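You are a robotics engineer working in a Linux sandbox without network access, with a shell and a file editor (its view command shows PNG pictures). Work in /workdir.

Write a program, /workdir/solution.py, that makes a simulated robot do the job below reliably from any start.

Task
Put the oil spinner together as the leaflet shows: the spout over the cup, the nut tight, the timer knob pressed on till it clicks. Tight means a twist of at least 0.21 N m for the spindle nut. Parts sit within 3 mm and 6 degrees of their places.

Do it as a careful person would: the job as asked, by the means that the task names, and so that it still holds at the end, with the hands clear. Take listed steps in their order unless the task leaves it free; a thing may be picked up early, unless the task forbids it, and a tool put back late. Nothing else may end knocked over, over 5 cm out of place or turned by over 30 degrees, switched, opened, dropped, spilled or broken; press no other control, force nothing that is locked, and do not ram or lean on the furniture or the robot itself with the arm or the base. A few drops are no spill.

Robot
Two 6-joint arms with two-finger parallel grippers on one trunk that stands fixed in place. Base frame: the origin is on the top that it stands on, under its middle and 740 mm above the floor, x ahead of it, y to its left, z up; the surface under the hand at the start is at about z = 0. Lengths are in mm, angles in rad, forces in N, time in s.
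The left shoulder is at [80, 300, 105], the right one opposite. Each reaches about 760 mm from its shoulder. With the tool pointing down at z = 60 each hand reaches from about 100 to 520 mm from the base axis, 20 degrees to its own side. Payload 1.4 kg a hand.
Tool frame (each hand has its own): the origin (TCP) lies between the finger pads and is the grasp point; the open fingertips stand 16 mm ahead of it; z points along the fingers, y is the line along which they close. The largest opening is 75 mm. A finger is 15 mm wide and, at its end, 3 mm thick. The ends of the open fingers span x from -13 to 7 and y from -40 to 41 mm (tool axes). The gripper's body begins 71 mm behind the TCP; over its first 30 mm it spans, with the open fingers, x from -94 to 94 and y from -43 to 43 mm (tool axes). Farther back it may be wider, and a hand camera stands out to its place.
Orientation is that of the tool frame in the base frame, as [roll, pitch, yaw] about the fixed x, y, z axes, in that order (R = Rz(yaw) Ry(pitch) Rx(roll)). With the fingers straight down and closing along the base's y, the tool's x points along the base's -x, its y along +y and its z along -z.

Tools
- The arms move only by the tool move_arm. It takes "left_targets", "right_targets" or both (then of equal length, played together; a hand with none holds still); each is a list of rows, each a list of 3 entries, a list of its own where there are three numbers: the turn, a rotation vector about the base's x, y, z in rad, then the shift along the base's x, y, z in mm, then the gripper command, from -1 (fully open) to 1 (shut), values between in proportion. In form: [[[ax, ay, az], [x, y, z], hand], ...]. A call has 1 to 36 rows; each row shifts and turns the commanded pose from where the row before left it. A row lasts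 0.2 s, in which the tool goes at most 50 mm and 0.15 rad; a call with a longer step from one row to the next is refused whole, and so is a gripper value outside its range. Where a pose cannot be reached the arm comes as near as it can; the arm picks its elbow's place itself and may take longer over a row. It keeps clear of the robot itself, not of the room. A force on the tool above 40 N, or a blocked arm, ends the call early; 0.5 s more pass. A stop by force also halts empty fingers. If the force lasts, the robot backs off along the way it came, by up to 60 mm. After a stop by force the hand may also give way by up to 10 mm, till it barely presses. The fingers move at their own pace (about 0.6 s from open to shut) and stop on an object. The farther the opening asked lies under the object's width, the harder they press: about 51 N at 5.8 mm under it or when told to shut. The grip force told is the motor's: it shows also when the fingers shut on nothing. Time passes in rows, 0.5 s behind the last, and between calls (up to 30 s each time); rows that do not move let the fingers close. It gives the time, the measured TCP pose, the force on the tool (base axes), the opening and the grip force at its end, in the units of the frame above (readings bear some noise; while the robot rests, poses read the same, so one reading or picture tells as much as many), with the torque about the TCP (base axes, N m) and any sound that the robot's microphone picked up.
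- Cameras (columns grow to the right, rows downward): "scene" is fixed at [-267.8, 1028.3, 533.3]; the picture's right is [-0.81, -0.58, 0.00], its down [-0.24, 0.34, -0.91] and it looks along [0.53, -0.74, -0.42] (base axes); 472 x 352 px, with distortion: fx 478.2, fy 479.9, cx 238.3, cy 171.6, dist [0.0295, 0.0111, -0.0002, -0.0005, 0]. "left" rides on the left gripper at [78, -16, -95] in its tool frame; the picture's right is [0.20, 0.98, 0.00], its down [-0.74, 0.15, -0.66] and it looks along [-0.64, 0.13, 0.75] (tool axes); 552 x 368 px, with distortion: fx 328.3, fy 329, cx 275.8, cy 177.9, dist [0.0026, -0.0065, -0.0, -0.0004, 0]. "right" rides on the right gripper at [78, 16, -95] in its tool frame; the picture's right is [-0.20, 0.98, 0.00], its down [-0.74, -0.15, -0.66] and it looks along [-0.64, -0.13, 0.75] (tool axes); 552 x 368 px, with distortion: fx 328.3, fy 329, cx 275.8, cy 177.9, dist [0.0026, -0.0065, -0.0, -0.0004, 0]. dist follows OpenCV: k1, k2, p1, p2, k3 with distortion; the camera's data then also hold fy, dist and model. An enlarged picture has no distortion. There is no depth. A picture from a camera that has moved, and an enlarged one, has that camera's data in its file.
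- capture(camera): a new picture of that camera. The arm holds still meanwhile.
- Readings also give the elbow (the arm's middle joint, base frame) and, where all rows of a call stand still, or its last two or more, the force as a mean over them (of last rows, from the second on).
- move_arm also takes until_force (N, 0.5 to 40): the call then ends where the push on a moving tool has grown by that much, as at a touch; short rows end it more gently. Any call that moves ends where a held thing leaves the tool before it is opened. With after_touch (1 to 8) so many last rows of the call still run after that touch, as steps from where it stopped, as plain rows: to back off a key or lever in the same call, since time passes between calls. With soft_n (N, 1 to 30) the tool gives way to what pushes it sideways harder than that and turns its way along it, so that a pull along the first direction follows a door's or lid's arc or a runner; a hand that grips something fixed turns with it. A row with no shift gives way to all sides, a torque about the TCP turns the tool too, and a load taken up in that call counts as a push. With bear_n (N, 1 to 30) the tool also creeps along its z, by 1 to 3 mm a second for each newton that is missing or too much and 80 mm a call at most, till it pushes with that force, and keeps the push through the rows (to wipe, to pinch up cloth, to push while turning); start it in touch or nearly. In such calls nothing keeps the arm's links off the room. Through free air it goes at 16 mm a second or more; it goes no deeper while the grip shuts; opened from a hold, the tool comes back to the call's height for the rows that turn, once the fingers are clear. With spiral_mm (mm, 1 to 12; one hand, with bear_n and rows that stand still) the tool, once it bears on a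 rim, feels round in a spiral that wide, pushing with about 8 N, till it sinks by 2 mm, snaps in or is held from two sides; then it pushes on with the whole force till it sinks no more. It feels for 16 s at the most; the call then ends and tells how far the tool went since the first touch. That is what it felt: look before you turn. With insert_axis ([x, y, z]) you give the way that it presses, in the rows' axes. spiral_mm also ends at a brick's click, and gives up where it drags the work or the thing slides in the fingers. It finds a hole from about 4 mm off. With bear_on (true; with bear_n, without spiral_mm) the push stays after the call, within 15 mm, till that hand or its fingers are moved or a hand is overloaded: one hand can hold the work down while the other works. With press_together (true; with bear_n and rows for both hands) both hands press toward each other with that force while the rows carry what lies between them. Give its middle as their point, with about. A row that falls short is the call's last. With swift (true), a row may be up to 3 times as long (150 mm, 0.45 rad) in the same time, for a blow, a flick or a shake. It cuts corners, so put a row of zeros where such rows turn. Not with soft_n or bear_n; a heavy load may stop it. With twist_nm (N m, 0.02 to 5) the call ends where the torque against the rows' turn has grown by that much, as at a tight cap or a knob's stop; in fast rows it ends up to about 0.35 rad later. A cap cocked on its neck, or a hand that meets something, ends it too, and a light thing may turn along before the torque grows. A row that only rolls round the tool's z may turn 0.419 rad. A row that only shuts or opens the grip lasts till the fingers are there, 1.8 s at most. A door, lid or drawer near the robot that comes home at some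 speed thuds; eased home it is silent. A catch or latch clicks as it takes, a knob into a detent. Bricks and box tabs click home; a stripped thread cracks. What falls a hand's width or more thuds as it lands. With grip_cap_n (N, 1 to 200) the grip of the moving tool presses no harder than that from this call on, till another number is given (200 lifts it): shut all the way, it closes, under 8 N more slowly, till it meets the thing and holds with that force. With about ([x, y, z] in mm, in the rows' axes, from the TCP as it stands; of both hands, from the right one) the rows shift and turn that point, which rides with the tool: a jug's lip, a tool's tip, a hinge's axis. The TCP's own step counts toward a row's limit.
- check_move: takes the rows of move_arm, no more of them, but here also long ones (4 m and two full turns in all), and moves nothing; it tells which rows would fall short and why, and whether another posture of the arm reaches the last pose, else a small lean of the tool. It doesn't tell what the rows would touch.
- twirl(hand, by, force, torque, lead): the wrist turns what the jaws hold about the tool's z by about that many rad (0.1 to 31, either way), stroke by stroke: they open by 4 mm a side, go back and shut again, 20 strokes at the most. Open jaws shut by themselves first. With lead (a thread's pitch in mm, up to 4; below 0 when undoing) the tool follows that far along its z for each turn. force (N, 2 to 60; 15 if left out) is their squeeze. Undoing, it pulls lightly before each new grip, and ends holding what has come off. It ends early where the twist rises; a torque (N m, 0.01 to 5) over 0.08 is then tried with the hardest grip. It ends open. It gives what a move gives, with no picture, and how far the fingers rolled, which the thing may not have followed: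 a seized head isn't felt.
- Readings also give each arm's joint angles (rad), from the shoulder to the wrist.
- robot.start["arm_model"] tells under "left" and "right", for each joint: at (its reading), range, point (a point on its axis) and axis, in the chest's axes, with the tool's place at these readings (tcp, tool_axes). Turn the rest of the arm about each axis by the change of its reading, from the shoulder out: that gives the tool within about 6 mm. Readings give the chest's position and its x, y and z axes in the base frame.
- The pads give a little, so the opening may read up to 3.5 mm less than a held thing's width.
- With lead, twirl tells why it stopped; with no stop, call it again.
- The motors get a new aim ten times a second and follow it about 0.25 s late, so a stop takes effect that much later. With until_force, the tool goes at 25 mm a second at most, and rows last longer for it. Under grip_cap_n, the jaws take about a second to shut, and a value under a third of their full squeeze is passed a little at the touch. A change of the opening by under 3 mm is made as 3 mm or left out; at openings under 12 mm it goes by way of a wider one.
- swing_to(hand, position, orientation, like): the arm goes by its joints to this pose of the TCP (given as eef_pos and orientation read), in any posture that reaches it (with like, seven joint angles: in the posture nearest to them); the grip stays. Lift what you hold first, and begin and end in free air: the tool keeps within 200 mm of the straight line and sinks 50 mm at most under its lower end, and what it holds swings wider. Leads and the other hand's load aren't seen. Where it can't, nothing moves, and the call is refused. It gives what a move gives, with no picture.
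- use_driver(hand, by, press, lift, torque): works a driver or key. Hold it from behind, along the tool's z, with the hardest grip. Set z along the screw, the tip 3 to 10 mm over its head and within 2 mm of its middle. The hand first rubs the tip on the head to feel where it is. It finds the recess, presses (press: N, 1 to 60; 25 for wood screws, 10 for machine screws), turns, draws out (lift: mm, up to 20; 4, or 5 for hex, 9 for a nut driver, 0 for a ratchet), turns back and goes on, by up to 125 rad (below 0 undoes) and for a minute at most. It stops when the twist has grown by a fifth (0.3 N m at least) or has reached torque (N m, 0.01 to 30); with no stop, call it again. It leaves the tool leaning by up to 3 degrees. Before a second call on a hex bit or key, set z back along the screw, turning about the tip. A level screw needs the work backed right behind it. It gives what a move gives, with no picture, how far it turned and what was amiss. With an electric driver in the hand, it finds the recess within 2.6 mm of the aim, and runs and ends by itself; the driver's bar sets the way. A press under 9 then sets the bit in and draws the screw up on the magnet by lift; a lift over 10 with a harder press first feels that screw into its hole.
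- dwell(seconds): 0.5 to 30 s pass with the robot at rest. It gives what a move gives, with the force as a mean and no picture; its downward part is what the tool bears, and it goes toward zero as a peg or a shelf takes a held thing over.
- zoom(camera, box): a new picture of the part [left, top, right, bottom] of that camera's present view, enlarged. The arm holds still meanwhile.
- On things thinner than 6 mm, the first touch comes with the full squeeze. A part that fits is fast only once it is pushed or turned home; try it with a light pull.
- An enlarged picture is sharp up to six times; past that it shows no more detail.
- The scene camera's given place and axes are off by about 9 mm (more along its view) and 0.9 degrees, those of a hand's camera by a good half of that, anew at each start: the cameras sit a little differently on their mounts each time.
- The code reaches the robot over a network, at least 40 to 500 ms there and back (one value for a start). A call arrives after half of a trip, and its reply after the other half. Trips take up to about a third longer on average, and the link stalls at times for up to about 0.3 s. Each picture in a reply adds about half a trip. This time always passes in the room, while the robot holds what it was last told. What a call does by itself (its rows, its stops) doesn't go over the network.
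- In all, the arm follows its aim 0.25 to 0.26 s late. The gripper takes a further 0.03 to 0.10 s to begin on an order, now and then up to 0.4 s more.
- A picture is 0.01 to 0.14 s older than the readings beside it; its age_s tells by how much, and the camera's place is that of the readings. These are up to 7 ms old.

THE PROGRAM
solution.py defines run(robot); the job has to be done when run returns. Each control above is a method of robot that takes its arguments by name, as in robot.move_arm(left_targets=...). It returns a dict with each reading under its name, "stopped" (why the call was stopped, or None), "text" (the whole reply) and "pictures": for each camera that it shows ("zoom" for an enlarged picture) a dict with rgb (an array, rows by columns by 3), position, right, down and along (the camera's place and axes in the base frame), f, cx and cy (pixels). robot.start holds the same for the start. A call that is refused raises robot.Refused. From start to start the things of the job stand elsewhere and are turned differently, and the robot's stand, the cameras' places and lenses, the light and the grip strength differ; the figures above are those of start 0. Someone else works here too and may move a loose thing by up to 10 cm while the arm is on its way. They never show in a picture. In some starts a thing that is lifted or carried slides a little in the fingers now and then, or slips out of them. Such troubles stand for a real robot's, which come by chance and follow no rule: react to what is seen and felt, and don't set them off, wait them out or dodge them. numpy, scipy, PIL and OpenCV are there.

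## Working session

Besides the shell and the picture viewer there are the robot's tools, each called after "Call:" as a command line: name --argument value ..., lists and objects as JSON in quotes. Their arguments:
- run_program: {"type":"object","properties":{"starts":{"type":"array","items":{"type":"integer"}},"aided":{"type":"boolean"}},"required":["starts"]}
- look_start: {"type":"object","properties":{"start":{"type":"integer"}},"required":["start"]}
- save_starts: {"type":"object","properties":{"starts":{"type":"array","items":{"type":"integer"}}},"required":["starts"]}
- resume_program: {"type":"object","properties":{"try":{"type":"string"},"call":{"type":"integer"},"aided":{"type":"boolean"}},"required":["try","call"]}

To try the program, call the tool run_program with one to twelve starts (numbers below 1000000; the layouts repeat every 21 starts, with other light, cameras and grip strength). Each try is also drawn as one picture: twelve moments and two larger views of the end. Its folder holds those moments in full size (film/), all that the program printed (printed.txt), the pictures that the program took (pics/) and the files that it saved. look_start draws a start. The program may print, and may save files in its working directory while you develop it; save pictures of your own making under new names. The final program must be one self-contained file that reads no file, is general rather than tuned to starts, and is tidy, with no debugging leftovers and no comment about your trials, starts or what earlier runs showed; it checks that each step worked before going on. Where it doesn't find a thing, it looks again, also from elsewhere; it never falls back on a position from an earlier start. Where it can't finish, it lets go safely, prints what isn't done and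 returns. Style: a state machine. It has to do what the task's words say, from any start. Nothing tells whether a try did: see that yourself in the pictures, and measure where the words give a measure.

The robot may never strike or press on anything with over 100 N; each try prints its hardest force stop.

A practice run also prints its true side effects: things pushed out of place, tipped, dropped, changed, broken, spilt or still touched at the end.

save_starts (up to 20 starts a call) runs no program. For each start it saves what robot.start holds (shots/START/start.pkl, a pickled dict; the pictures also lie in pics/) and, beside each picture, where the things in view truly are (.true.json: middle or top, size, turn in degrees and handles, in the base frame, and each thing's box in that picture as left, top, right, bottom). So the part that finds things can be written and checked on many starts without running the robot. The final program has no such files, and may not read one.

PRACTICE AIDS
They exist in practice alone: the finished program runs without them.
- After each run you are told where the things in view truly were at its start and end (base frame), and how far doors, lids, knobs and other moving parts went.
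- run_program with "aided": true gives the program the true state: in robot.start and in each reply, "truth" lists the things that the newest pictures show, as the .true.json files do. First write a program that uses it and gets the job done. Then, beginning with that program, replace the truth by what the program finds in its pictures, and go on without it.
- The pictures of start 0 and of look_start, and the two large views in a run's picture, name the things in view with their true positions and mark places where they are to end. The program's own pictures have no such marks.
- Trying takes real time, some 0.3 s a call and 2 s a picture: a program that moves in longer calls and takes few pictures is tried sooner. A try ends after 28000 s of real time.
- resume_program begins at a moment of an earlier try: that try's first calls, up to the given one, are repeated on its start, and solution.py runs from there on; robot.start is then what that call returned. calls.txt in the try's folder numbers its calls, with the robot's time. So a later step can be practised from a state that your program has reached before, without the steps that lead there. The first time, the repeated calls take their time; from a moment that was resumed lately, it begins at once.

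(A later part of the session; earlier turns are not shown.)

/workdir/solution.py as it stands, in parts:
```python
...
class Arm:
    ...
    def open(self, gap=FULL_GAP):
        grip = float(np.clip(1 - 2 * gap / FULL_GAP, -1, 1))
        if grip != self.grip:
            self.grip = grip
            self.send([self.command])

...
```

Call:
run_program --starts '[105,106,107,108,110,111,112,113,115,122,124,125]'

```text
start 105: the program ran to its end; ended at 1135 s after 575 calls; force stops 0; side effects: none; picture: runs/023_start105/film.png
truly, at the start (base frame, mm): spinner motor base middle [305.0, 169.0, 111.0], turned 4.0 degrees; steel drum middle [441.0, 545.0, 72.0], turned 77.0 degrees; perforated basket middle [278.0, -90.0, 43.0], turned -90.0 degrees; rubber seal middle [236.0, 507.0, 14.0], turned -103.0 degrees; brass hub middle [166.0, 448.0, 12.0], turned -12.0 degrees; oil cup middle [283.0, 607.0, 36.0], turned 72.0 degrees; clear lid middle [518.0, -175.0, 38.0], turned 60.0 degrees; spindle nut middle [110.0, -65.0, 12.0], turned 103.0 degrees; timer knob middle [82.0, 470.0, 11.0], turned 141.0 degrees; basket board middle [370.0, -140.0, 4.0], turned -90.0 degrees; drum board middle [358.0, 507.0, 4.0], turned -90.0 degrees; leaflet middle [645.0, 180.0, 133.0], turned -90.0 degrees
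truly, at the end (base frame, mm): spinner motor base middle [305.0, 169.0, 111.0], turned 4.0 degrees; steel drum middle [292.0, 168.0, 149.0], turned 3.0 degrees; perforated basket middle [311.0, 170.0, 172.0], turned -50.0 degrees; oil cup middle [183.0, 160.0, 36.0], turned 88.0 degrees; clear lid middle [311.0, 168.0, 239.0], turned 102.0 degrees; spindle nut middle [311.0, 170.0, 218.0], turned -164.0 degrees; timer knob middle [429.0, 178.0, 71.0], turned 70.0 degrees
cup: in place
drum: in place
seal, carry: the left arm stopped: stopped in row 11 (left hand): the held thing left the tool; the commanded pose is now the measured one
seal: in place
hub: in place
basket, fetch: the left arm stopped: stopped in row 7 (left hand): the held thing left the tool; the commanded pose is now the measured one
basket: in place
nut: in place
lid, carry: the left arm stopped: out of reach
lid: in place
knob: in place
The oil spinner is put together.

start 106: the program ran to its end; ended at 1572 s after 703 calls; force stops 0; side effects: none; picture: runs/023_start106/film.png
truly, at the start (base frame, mm): spinner motor base middle [342.0, 192.0, 111.0], turned -93.0 degrees; steel drum middle [441.0, 537.0, 72.0], turned -88.0 degrees; perforated basket middle [145.0, -80.0, 43.0], turned -82.0 degrees; rubber seal middle [227.0, 411.0, 14.0], turned -3.0 degrees; brass hub middle [52.0, 568.0, 8.0], turned 12.0 degrees; oil cup middle [244.0, 618.0, 36.0], turned 123.0 degrees; clear lid middle [483.0, -229.0, 36.0], turned -136.0 degrees; spindle nut middle [232.0, -254.0, 20.0], turned -136.0 degrees; timer knob middle [62.0, 455.0, 11.0], turned -1.0 degrees; basket board middle [320.0, -140.0, 4.0], turned -90.0 degrees; leaflet middle [595.0, 180.0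, 133.0], turned -90.0 degrees; drum board middle [371.0, 545.0, 4.0], turned -88.0 degrees
truly, at the end (base frame, mm): spinner motor base middle [342.0, 192.0, 111.0], turned -93.0 degrees; steel drum middle [342.0, 205.0, 149.0], turned -93.0 degrees; perforated basket middle [342.0, 186.0, 172.0], turned 9.0 degrees; oil cup middle [348.0, 314.0, 36.0], turned 153.0 degrees; clear lid middle [342.0, 187.0, 235.0], turned -74.0 degrees; timer knob middle [349.0, 51.0, 71.0], turned -17.0 degrees
cup: in place
knob, fetch: it is no longer where it lay
drum: in place
seal: in place
hub: in place
basket: in place
nut: in place
lid: in place
knob, choose: it is no longer where it lay
knob, choose: it is not to be seen
knob, choose: it is not to be seen
knob, choose: no arm can bring it to its place
knob, choose: no arm can bring it to its place
knob, choose: it is not to be seen
knob, choose: no arm can bring it to its place
knob, choose: it is not to be seen
Not done: knob

start 107: the program ran to its end; ended at 960 s after 351 calls; force stops 0; side effects: none; picture: runs/023_start107/film.png
truly, at the start (base frame, mm): spinner motor base middle [291.0, 181.0, 111.0], turned -169.0 degrees; steel drum middle [440.0, 489.0, 72.0], turned -90.0 degrees; perforated basket middle [233.0, -137.0, 43.0], turned 143.0 degrees; rubber seal middle [29.0, 477.0, 6.0], turned -63.0 degrees; brass hub middle [254.0, 492.0, 16.0], turned 89.0 degrees; clear lid middle [492.0, -259.0, 38.0], turned -162.0 degrees; spindle nut middle [208.0, -273.0, 20.0], turned 0.0 degrees; basket board middle [373.0, -184.0, 4.0], turned -91.0 degrees; drum board middle [370.0, 500.0, 4.0], turned -90.0 degrees; leaflet middle [645.0, 180.0, 133.0], turned -90.0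 degrees; top rail middle [455.0, -340.0, -316.0], turned 0.0 degrees
truly, at the end (base frame, mm): spinner motor base middle [291.0, 181.0, 111.0], turned -169.0 degrees; steel drum middle [302.0, 183.0, 149.0], turned -170.0 degrees; perforated basket middle [233.0, -137.0, 43.0], turned 143.0 degrees; rubber seal middle [-16.0, 555.0, 6.0], turned -42.0 degrees; brass hub middle [254.0, 492.0, 16.0], turned 89.0 degrees; oil cup middle [410.0, 205.0, 36.0], turned -79.0 degrees; clear lid middle [492.0, -259.0, 38.0], turned -162.0 degrees; spindle nut middle [208.0, -273.0, 20.0], turned 0.0 degrees; timer knob middle [170.0, 481.0, 11.0], turned 89.0 degrees
cup: in place
drum: in place
seal, fetch: it is no longer where it lay
seal, choose: it is not to be seen
seal, choose: it is not to be seen
seal, choose: it is not to be seen
seal, choose: it is not to be seen
seal, choose: it is not to be seen
seal, choose: it is not to be seen
seal, choose: it is not to be seen
seal, choose: it is not to be seen
Not done: seal, hub, basket, nut, lid, knob

start 108: the program ran to its end; ended at 1413 s after 658 calls; force stops 0; side effects: none; picture: runs/023_start108/film.png
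truly, at the start (base frame, mm): spinner motor base middle [291.0, -102.0, 111.0], turned 160.0 degrees; steel drum middle [434.0, 196.0, 72.0], turned -82.0 degrees; perforated basket middle [218.0, -547.0, 43.0], turned -172.0 degrees; rubber seal middle [135.0, 212.0, 6.0], turned 142.0 degrees; brass hub middle [240.0, 158.0, 16.0], turned -121.0 degrees; oil cup middle [280.0, 314.0, 36.0], turned -172.0 degrees; clear lid middle [516.0, -547.0, 36.0], turned -179.0 degrees; spindle nut middle [127.0, -366.0, 12.0], turned 17.0 degrees; timer knob middle [89.0, 76.0, 11.0], turned -57.0 degrees; drum board middle [370.0, 200.0, 4.0], turned -90.0 degrees; basket board middle [363.0, -486.0, 4.0], turned -85.0 degrees; leaflet middle [645.0, -120.0, 133.0], turned -90.0 degrees; orange t-shirt middle [206.0, 468.0, 34.0], its own corners (two of the hem, then the upper outer ends) [[250.0, 454.0, 1.0], [194.0, 451.0, 2.0], [102.0, 446.0, 1.0], [254.0, 519.0, 1.0]], the middle of its top edge [169.0, 472.0, 55.0], 19% lying open; folded blue t-shirt middle [600.0, 505.0, 31.0], turned -89.0 degrees; folded blue t-shirt middle [610.0, 509.0, 10.0], turned -91.0 degrees
truly, at the end (base frame, mm): spinner motor base middle [291.0, -102.0, 111.0], turned 160.0 degrees; steel drum middle [304.0, -106.0, 149.0], turned 160.0 degrees; perforated basket middle [285.0, -99.0, 172.0], turned -70.0 degrees; oil cup middle [406.0, -145.0, 36.0], turned -69.0 degrees; clear lid middle [287.0, -99.0, 235.0], turned -106.0 degrees; spindle nut middle [285.0, -99.0, 219.0], turned 174.0 degrees; timer knob middle [175.0, -58.0, 71.0], turned 110.0 degrees; orange t-shirt middle [206.0, 468.0, 34.0], its own corners (two of the hem, then the upper outer ends) [[250.0, 454.0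, 1.0], [194.0, 451.0, 2.0], [102.0, 446.0, 1.0], [254.0, 519.0, 1.0]], the middle of its top edge [169.0, 472.0, 55.0], 19% lying open
cup: in place
drum: in place
seal: in place
hub: in place
basket: in place
nut, fetch: the right arm stopped: out of reach
nut, fetch: the right arm stopped: out of reach
nut: in place
lid: in place
knob, choose: it is no longer where it lay
knob, choose: it is not to be seen
knob, fetch: it is no longer where it lay
knob: in place
The oil spinner is put together.

start 110: the program ran to its end; ended at 682 s after 189 calls; force stops 0; side effects: none; picture: runs/023_start110/film.png
truly, at the start (base frame, mm): spinner motor base middle [355.0, 68.0, 111.0], turned -10.0 degrees; steel drum middle [430.0, 371.0, 72.0], turned -92.0 degrees; perforated basket middle [238.0, -295.0, 43.0], turned 69.0 degrees; rubber seal middle [288.0, 297.0, 14.0], turned -92.0 degrees; oil cup middle [274.0, 473.0, 36.0], turned -92.0 degrees; clear lid middle [486.0, -357.0, 36.0], turned 174.0 degrees; spindle nut middle [163.0, -143.0, 12.0], turned 35.0 degrees; timer knob middle [207.0, 382.0, 19.0], turned -164.0 degrees; basket board middle [370.0, -240.0, 4.0], turned -90.0 degrees; drum board middle [361.0, 385.0, 4.0], turned -92.0 degrees; leaflet middle [645.0, 80.0, 133.0], turned -90.0 degrees; orange t-shirt middle [206.0, 668.0, 34.0], its own corners (two of the hem, then the upper outer ends) [[250.0, 654.0, 1.0], [194.0, 651.0, 2.0], [102.0, 646.0, 1.0], [254.0, 719.0, 1.0]], the middle of its top edge [169.0, 672.0, 55.0], 19% lying open
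truly, at the end (base frame, mm): spinner motor base middle [355.0, 68.0, 111.0], turned -10.0 degrees; steel drum middle [430.0, 371.0, 72.0], turned -92.0 degrees; perforated basket middle [238.0, -295.0, 43.0], turned 69.0 degrees; rubber seal middle [288.0, 297.0, 14.0], turned -92.0 degrees; oil cup middle [102.0, 173.0, 27.0], turned 41.0 degrees; clear lid middle [486.0, -357.0, 36.0], turned 174.0 degrees; spindle nut middle [163.0, -143.0, 12.0], turned 35.0 degrees; drum board middle [361.0, 385.0, 4.0], turned -92.0 degrees
cup, carry: the left arm stopped: stopped in row 19 (left hand): the held thing left the tool; the commanded pose is now the measured one
cup, fetch: the left arm stopped: out of reach
cup, choose: no arm can bring it to its place
cup, fetch: the left arm stopped: out of reach
cup, choose: no arm can bring it to its place
cup, choose: no arm can bring it to its place
cup, choose: no arm can bring it to its place
cup, choose: no arm can bring it to its place
cup, choose: no arm can bring it to its place
Not done: cup, drum, seal, hub, basket, nut, lid, knob

start 111: the program ran to its end; ended at 1668 s after 949 calls; force stops 0; side effects: none; picture: runs/023_start111/film.png
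truly, at the start (base frame, mm): spinner motor base middle [394.0, 172.0, 111.0], turned -92.0 degrees; steel drum middle [459.0, 544.0, 72.0], turned 70.0 degrees; perforated basket middle [278.0, -90.0, 43.0], turned -90.0 degrees; rubber seal middle [144.0, 391.0, 6.0], turned 48.0 degrees; brass hub middle [295.0, 490.0, 16.0], turned -90.0 degrees; oil cup middle [263.0, 608.0, 36.0], turned 169.0 degrees; clear lid middle [535.0, -214.0, 36.0], turned 170.0 degrees; spindle nut middle [206.0, -253.0, 20.0], turned 17.0 degrees; timer knob middle [189.0, 480.0, 15.0], turned 62.0 degrees; orange t-shirt middle [206.0, 768.0, 34.0], its own corners (two of the hem, then the upper outer ends) [[250.0, 754.0, 1.0], [194.0, 751.0, 2.0], [102.0, 746.0, 1.0], [254.0, 819.0, 1.0]], the middle of its top edge [169.0, 772.0, 55.0], 19% lying open; basket board middle [370.0, -140.0, 4.0], turned -90.0 degrees; drum board middle [370.0, 500.0, 4.0], turned -90.0 degrees; white cloth middle [251.0, 979.0, 48.0], its own corners [[290.0, 975.0, 31.0], [333.0, 1055.0, 31.0], [143.0, 995.0, 31.0], [211.0, 890.0, 31.0]], 30% lying open; slatted board middle [190.0, 1020.0, 15.0], turned -90.0 degrees
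truly, at the end (base frame, mm): spinner motor base middle [394.0, 172.0, 111.0], turned -92.0 degrees; steel drum middle [394.0, 184.0, 149.0], turned -92.0 degrees; perforated basket middle [394.0, 165.0, 172.0], turned -55.0 degrees; brass hub middle [395.0, 165.0, 129.0], turned -150.0 degrees; oil cup middle [398.0, 294.0, 36.0], turned -179.0 degrees; clear lid middle [393.0, 166.0, 235.0], turned -179.0 degrees; spindle nut middle [394.0, 165.0, 219.0], turned 62.0 degrees; timer knob middle [391.0, 47.0, 71.0], turned 93.0 degrees
base, find_spinner: it is no longer where it stood
cup: in place
drum: in place
seal, fetch: the left arm stopped: out of reach
seal, fetch: the left arm stopped: out of reach
seal: in place
hub: in place
basket: in place
nut: in place
lid, fetch: it is no longer where it lay
lid, fetch: it is no longer where it lay
lid, lower: the right arm stopped: out of reach
lid, check: it does not sit right
lid: in place
knob, choose: it is no longer where it lay
knob, fetch: it is no longer where it lay
knob: in place
The oil spinner is put together.

start 112: the program ran to its end; ended at 1593 s after 857 calls; force stops 0; side effects: none; picture: runs/023_start112/film.png
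truly, at the start (base frame, mm): spinner motor base middle [244.0, 56.0, 111.0], turned -163.0 degrees; steel drum middle [429.0, 448.0, 72.0], turned 86.0 degrees; perforated basket middle [218.0, -196.0, 43.0], turned -92.0 degrees; brass hub middle [218.0, 350.0, 16.0], turned -136.0 degrees; oil cup middle [244.0, 496.0, 36.0], turned -14.0 degrees; clear lid middle [464.0, -259.0, 38.0], turned -170.0 degrees; spindle nut middle [197.0, -346.0, 20.0], turned 63.0 degrees; timer knob middle [194.0, 425.0, 19.0], turned 117.0 degrees; basket board middle [341.0, -235.0, 4.0], turned -91.0 degrees; drum board middle [364.0, 418.0, 4.0], turned -89.0 degrees; leaflet middle [645.0, 80.0, 133.0], turned -90.0 degrees; orange t-shirt middle [206.0, 668.0, 34.0], its own corners (two of the hem, then the upper outer ends) [[250.0, 654.0, 1.0], [194.0, 651.0, 2.0], [102.0, 646.0, 1.0], [254.0, 719.0, 1.0]], the middle of its top edge [169.0, 672.0, 55.0], 19% lying open; bamboo cane middle [455.0, -290.0, -310.0], turned 0.0 degrees; bamboo cane middle [455.0, -324.0, -310.0], turned 0.0 degrees; bamboo cane middle [455.0, -256.0, -310.0], turned 0.0 degrees; bamboo cane middle [455.0, -358.0, -310.0], turned 0.0 degrees
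truly, at the end (base frame, mm): spinner motor base middle [245.0, 57.0, 111.0], turned -163.0 degrees; steel drum middle [258.0, 60.0, 149.0], turned -162.0 degrees; perforated basket middle [239.0, 55.0, 172.0], turned -100.0 degrees; oil cup middle [361.0, 93.0, 36.0], turned -78.0 degrees; clear lid middle [241.0, 56.0, 235.0], turned -108.0 degrees; spindle nut middle [239.0, 55.0, 219.0], turned -166.0 degrees; timer knob middle [126.0, 20.0, 71.0], turned 33.0 degrees; drum board middle [364.0, 418.0, 4.0], turned -89.0 degrees
cup: in place
knob, fetch: it is no longer where it lay
knob, fetch: it is no longer where it lay
drum: in place
seal: in place
hub: in place
basket: in place
nut: in place
lid: in place
knob, fetch: the right arm stopped: out of reach
knob, enter: it does not line up
knob, enter: it does not line up
knob, enter: it does not line up
knob: in place
The oil spinner is put together.

start 113: the program ran to its end; ended at 1124 s after 589 calls; force stops 0; side effects: none; picture: runs/023_start113/film.png
truly, at the start (base frame, mm): spinner motor base middle [370.0, 180.0, 111.0], turned -90.0 degrees; steel drum middle [437.0, 496.0, 72.0], turned -89.0 degrees; perforated basket middle [195.0, -94.0, 43.0], turned -5.0 degrees; rubber seal middle [213.0, 376.0, 14.0], turned -179.0 degrees; brass hub middle [98.0, 444.0, 8.0], turned 110.0 degrees; oil cup middle [217.0, 600.0, 36.0], turned -136.0 degrees; clear lid middle [489.0, -181.0, 38.0], turned 177.0 degrees; spindle nut middle [193.0, -219.0, 20.0], turned 117.0 degrees; timer knob middle [217.0, 487.0, 19.0], turned 134.0 degrees; basket board middle [325.0, -166.0, 4.0], turned -91.0 degrees; drum board middle [367.0, 506.0, 4.0], turned -89.0 degrees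; leaflet middle [645.0, 180.0, 133.0], turned -90.0 degrees
truly, at the end (base frame, mm): spinner motor base middle [310.0, 189.0, 111.0], turned -91.0 degrees; steel drum middle [310.0, 202.0, 149.0], turned -90.0 degrees; perforated basket middle [310.0, 182.0, 172.0], turned 57.0 degrees; oil cup middle [311.0, 311.0, 36.0], turned -60.0 degrees; clear lid middle [310.0, 183.0, 235.0], turned -167.0 degrees; spindle nut middle [310.0, 182.0, 219.0], turned 177.0 degrees; timer knob middle [309.0, 64.0, 71.0], turned -22.0 degrees; drum board middle [367.0, 506.0, 4.0], turned -89.0 degrees
base, find_spinner: it is no longer where it stood
cup: in place
drum: in place
seal: in place
hub, fetch: it is no longer where it lay
hub: in place
basket: in place
nut: in place
lid: in place
knob: in place
The oil spinner is put together.

start 115: the program ran to its end; ended at 1096 s after 550 calls; force stops 0; side effects: none; picture: runs/023_start115/film.png
truly, at the start (base frame, mm): spinner motor base middle [292.0, -139.0, 111.0], turned 13.0 degrees; steel drum middle [461.0, 244.0, 72.0], turned -4.0 degrees; perforated basket middle [198.0, -574.0, 42.0], turned -142.0 degrees; rubber seal middle [73.0, 156.0, 6.0], turned -101.0 degrees; brass hub middle [295.0, 190.0, 16.0], turned -90.0 degrees; oil cup middle [207.0, 322.0, 36.0], turned 149.0 degrees; clear lid middle [438.0, -480.0, 38.0], turned 20.0 degrees; spindle nut middle [163.0, -411.0, 12.0], turned 177.0 degrees; timer knob middle [308.0, 128.0, 19.0], turned 111.0 degrees; drum board middle [370.0, 200.0, 4.0], turned -90.0 degrees; basket board middle [370.0, -440.0, 4.0], turned -90.0 degrees; orange t-shirt middle [206.0, 468.0, 34.0], its own corners (two of the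 hem, then the upper outer ends) [[250.0, 454.0, 1.0], [194.0, 451.0, 2.0], [102.0, 446.0, 1.0], [254.0, 519.0, 1.0]], the middle of its top edge [169.0, 472.0, 55.0], 19% lying open; leaflet middle [645.0, -120.0, 133.0], turned -90.0 degrees; folded blue t-shirt middle [600.0, 505.0, 31.0], turned -89.0 degrees; folded blue t-shirt middle [610.0, 509.0, 10.0], turned -91.0 degrees; white cloth middle [251.0, 679.0, 48.0], its own corners [[290.0, 675.0, 31.0], [333.0, 755.0, 31.0], [143.0, 695.0, 31.0], [211.0, 590.0, 31.0]], 30% lying open
truly, at the end (base frame, mm): spinner motor base middle [294.0, -78.0, 111.0], turned 15.0 degrees; steel drum middle [283.0, -81.0, 149.0], turned 15.0 degrees; perforated basket middle [301.0, -76.0, 172.0], turned -29.0 degrees; brass hub middle [301.0, -76.0, 129.0], turned -119.0 degrees; oil cup middle [177.0, -110.0, 36.0], turned -52.0 degrees; clear lid middle [302.0, -77.0, 235.0], turned 56.0 degrees; timer knob middle [415.0, -46.0, 71.0], turned 124.0 degrees; orange t-shirt middle [206.0, 468.0, 34.0], its own corners (two of the hem, then the upper outer ends) [[250.0, 454.0, 1.0], [194.0, 451.0, 2.0], [102.0, 446.0, 1.0], [254.0, 519.0, 1.0]], the middle of its top edge [169.0, 472.0, 55.0], 19% lying open; drum board middle [370.0, 200.0, 4.0], turned -90.0 degrees
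base, find_spinner: it is no longer where it stood
cup: in place
drum: in place
seal: in place
hub: in place
basket: in place
nut: in place
lid, fetch: it is no longer where it lay
lid: in place
knob: in place
The oil spinner is put together.

start 122: the program ran to its end; ended at 1118 s after 559 calls; force stops 0; side effects: none; picture: runs/023_start122/film.png
truly, at the start (base frame, mm): spinner motor base middle [246.0, -15.0, 111.0], turned 159.0 degrees; steel drum middle [471.0, 299.0, 72.0], turned -175.0 degrees; perforated basket middle [232.0, -324.0, 43.0], turned -46.0 degrees; rubber seal middle [217.0, 289.0, 14.0], turned 62.0 degrees; brass hub middle [288.0, 289.0, 16.0], turned -92.0 degrees; oil cup middle [277.0, 385.0, 36.0], turned -92.0 degrees; clear lid middle [536.0, -364.0, 38.0], turned -81.0 degrees; spindle nut middle [205.0, -479.0, 20.0], turned -132.0 degrees; timer knob middle [212.0, 368.0, 19.0], turned 152.0 degrees; drum board middle [363.0, 296.0, 4.0], turned -92.0 degrees; basket board middle [360.0, -351.0, 4.0], turned -89.0 degrees; leaflet middle [645.0, -20.0, 133.0], turned -90.0 degrees; folded blue t-shirt middle [600.0, 605.0, 31.0], turned -89.0 degrees; folded blue t-shirt middle [610.0, 609.0, 10.0], turned -91.0 degrees
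truly, at the end (base frame, mm): spinner motor base middle [246.0, -15.0, 111.0], turned 159.0 degrees; steel drum middle [258.0, -20.0, 149.0], turned 159.0 degrees; perforated basket middle [240.0, -13.0, 172.0], turned 70.0 degrees; clear lid middle [242.0, -13.0, 235.0], turned -19.0 degrees; timer knob middle [130.0, 30.0, 71.0], turned 17.0 degrees; basket board middle [360.0, -351.0, 4.0], turned -89.0 degrees; drum board middle [363.0, 296.0, 4.0], turned -92.0 degrees
cup: in place
drum: in place
seal: in place
hub: in place
basket: in place
nut: in place
lid: in place
knob: in place
The oil spinner is put together.

start 124: the program ran to its end; ended at 1109 s after 550 calls; force stops 0; side effects: none; picture: runs/023_start124/film.png
truly, at the start (base frame, mm): spinner motor base middle [338.0, 182.0, 111.0], turned -96.0 degrees; steel drum middle [440.0, 489.0, 72.0], turned -90.0 degrees; perforated basket middle [195.0, -90.0, 43.0], turned -77.0 degrees; rubber seal middle [292.0, 390.0, 14.0], turned -2.0 degrees; brass hub middle [211.0, 500.0, 16.0], turned 127.0 degrees; oil cup middle [235.0, 628.0, 36.0], turned -176.0 degrees; clear lid middle [533.0, -218.0, 36.0], turned -23.0 degrees; spindle nut middle [205.0, -236.0, 20.0], turned -34.0 degrees; timer knob middle [301.0, 460.0, 19.0], turned 96.0 degrees; basket board middle [370.0, -140.0, 4.0], turned -90.0 degrees; drum board middle [370.0, 500.0, 4.0], turned -90.0 degrees; leaflet middle [645.0, 180.0, 133.0], turned -90.0 degrees; bamboo cane middle [455.0, -258.0, -310.0], turned 0.0 degrees; bamboo cane middle [455.0, -224.0, -310.0], turned 0.0 degrees; bamboo cane middle [455.0, -190.0, -310.0], turned 0.0 degrees
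truly, at the end (base frame, mm): spinner motor base middle [338.0, 182.0, 111.0], turned -96.0 degrees; steel drum middle [339.0, 196.0, 149.0], turned -95.0 degrees; perforated basket middle [337.0, 176.0, 172.0], turned 25.0 degrees; brass hub middle [338.0, 176.0, 129.0], turned 20.0 degrees; clear lid middle [336.0, 176.0, 235.0], turned 37.0 degrees; spindle nut middle [338.0, 176.0, 219.0], turned 14.0 degrees; timer knob middle [326.0, 58.0, 71.0], turned -63.0 degrees
cup: in place
knob, choose: it is no longer where it lay
drum: in place
seal: in place
hub: in place
basket, fetch: it is no longer where it lay
basket: in place
nut: in place
lid: in place
knob: in place
The oil spinner is put together.

start 125: the program ran to its end; ended at 1572 s after 731 calls; force stops 0; side effects: none; picture: runs/023_start125/film.png
truly, at the start (base frame, mm): spinner motor base middle [251.0, -125.0, 111.0], turned -95.0 degrees; steel drum middle [440.0, 189.0, 72.0], turned -90.0 degrees; perforated basket middle [264.0, -411.0, 43.0], turned -100.0 degrees; rubber seal middle [300.0, 110.0, 14.0], turned -90.0 degrees; brass hub middle [111.0, 110.0, 8.0], turned -30.0 degrees; oil cup middle [190.0, 306.0, 34.0], turned -120.0 degrees; clear lid middle [458.0, -545.0, 38.0], turned 63.0 degrees; spindle nut middle [192.0, -529.0, 20.0], turned 152.0 degrees; timer knob middle [260.0, 187.0, 19.0], turned 156.0 degrees; drum board middle [370.0, 200.0, 4.0], turned -90.0 degrees; orange t-shirt middle [206.0, 468.0, 34.0], its own corners (two of the hem, then the upper outer ends) [[250.0, 454.0, 1.0], [194.0, 451.0, 2.0], [102.0, 446.0, 1.0], [254.0, 519.0, 1.0]], the middle of its top edge [169.0, 472.0, 55.0], 19% lying open; basket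 board middle [345.0, -476.0, 4.0], turned -100.0 degrees; leaflet middle [647.0, -105.0, 133.0], turned -91.0 degrees; folded blue t-shirt middle [600.0, 505.0, 31.0], turned -89.0 degrees; folded blue t-shirt middle [610.0, 509.0, 10.0], turned -91.0 degrees; white cloth middle [251.0, 679.0, 48.0], its own corners [[290.0, 675.0, 31.0], [333.0, 755.0, 31.0], [143.0, 695.0, 31.0], [211.0, 590.0, 31.0]], 30% lying open
truly, at the end (base frame, mm): spinner motor base middle [251.0, -125.0, 111.0], turned -95.0 degrees; steel drum middle [252.0, -112.0, 149.0], turned -95.0 degrees; perforated basket middle [251.0, -131.0, 172.0], turned 24.0 degrees; clear lid middle [252.0, -130.0, 235.0], turned 141.0 degrees; spindle nut middle [251.0, -131.0, 218.0], turned -167.0 degrees; timer knob middle [241.0, -249.0, 71.0], turned -147.0 degrees; orange t-shirt middle [206.0, 468.0, 34.0], its own corners (two of the hem, then the upper outer ends) [[250.0, 454.0, 1.0], [194.0, 451.0, 2.0], [102.0, 446.0, 1.0], [254.0, 519.0, 1.0]], the middle of its top edge [169.0, 472.0, 55.0], 19% lying open; basket board middle [345.0, -476.0, 4.0], turned -100.0 degrees
cup, choose: it is not to be seen
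cup, choose: it is not to be seen
cup, choose: it is not to be seen
cup: in place
knob, fetch: it is no longer where it lay
drum: in place
seal: in place
hub: in place
basket: in place
nut: in place
lid: in place
knob: in place
The oil spinner is put together.
```

```bash
cp /workdir/solution.py /tmp/solution_023.py; cp -r /workdir/dev /tmp/dev_023; cd /workdir/runs; cat > /tmp/m.py <<'EOF'
import cv2,glob,sys,numpy as np
def pics(run):
    calls=[l.split() for l in open(f'/workdir/runs/{run}/calls.txt') if l[0].isdigit()]
    ids=[(int(c[0]),c[1]) for c in calls if c[-1] in('capture','zoom')]
    files=sorted(f for f in glob.glob(f'/workdir/runs/{run}/pics/*.png') if '/000_' not in f)
    return ids,files
run=sys.argv[1];ids,files=pics(run);print(len(ids),len(files))
a,b,st=map(int,sys.argv[2:5]);sel=list(range(len(files)))[a:b or None:st];ims=[]
for k in sel:
    im=cv2.resize(cv2.imread(files[k]),(312,208));cv2.putText(im,f'{k} #{ids[k][0]} {files[k].split("_")[-1][0]}',(3,16),0,.55,(0,255,255),2);ims.append(im)
while len(ims)%6: ims.append(ims[0]*0)
cv2.imwrite(sys.argv[5],np.vstack([np.hstack(ims[i:i+6]) for i in range(0,len(ims),6)]))
EOF
python3 /tmp/m.py 023_start106 -66 -30 1 /tmp/m106.jpg; head -5 023_start106/calls.txt; ls 023_start106 023_start106/film
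```

```text
245 245
1 3.2 s move_arm
2 6.5 s move_arm
3 8.9 s move_arm
4 13.0 s move_arm
5 13.1 s capture
023_start106:
calls.txt
film
film.png
pics
printed.txt
solution.py

023_start106/film:
00_0s.png
01_39s.png
02_78s.png
03_134s.png
04_255s.png
05_362s.png
06_507s.png
07_707s.png
08_927s.png
09_1157s.png
10_1353s.png
11_1572s.png
```

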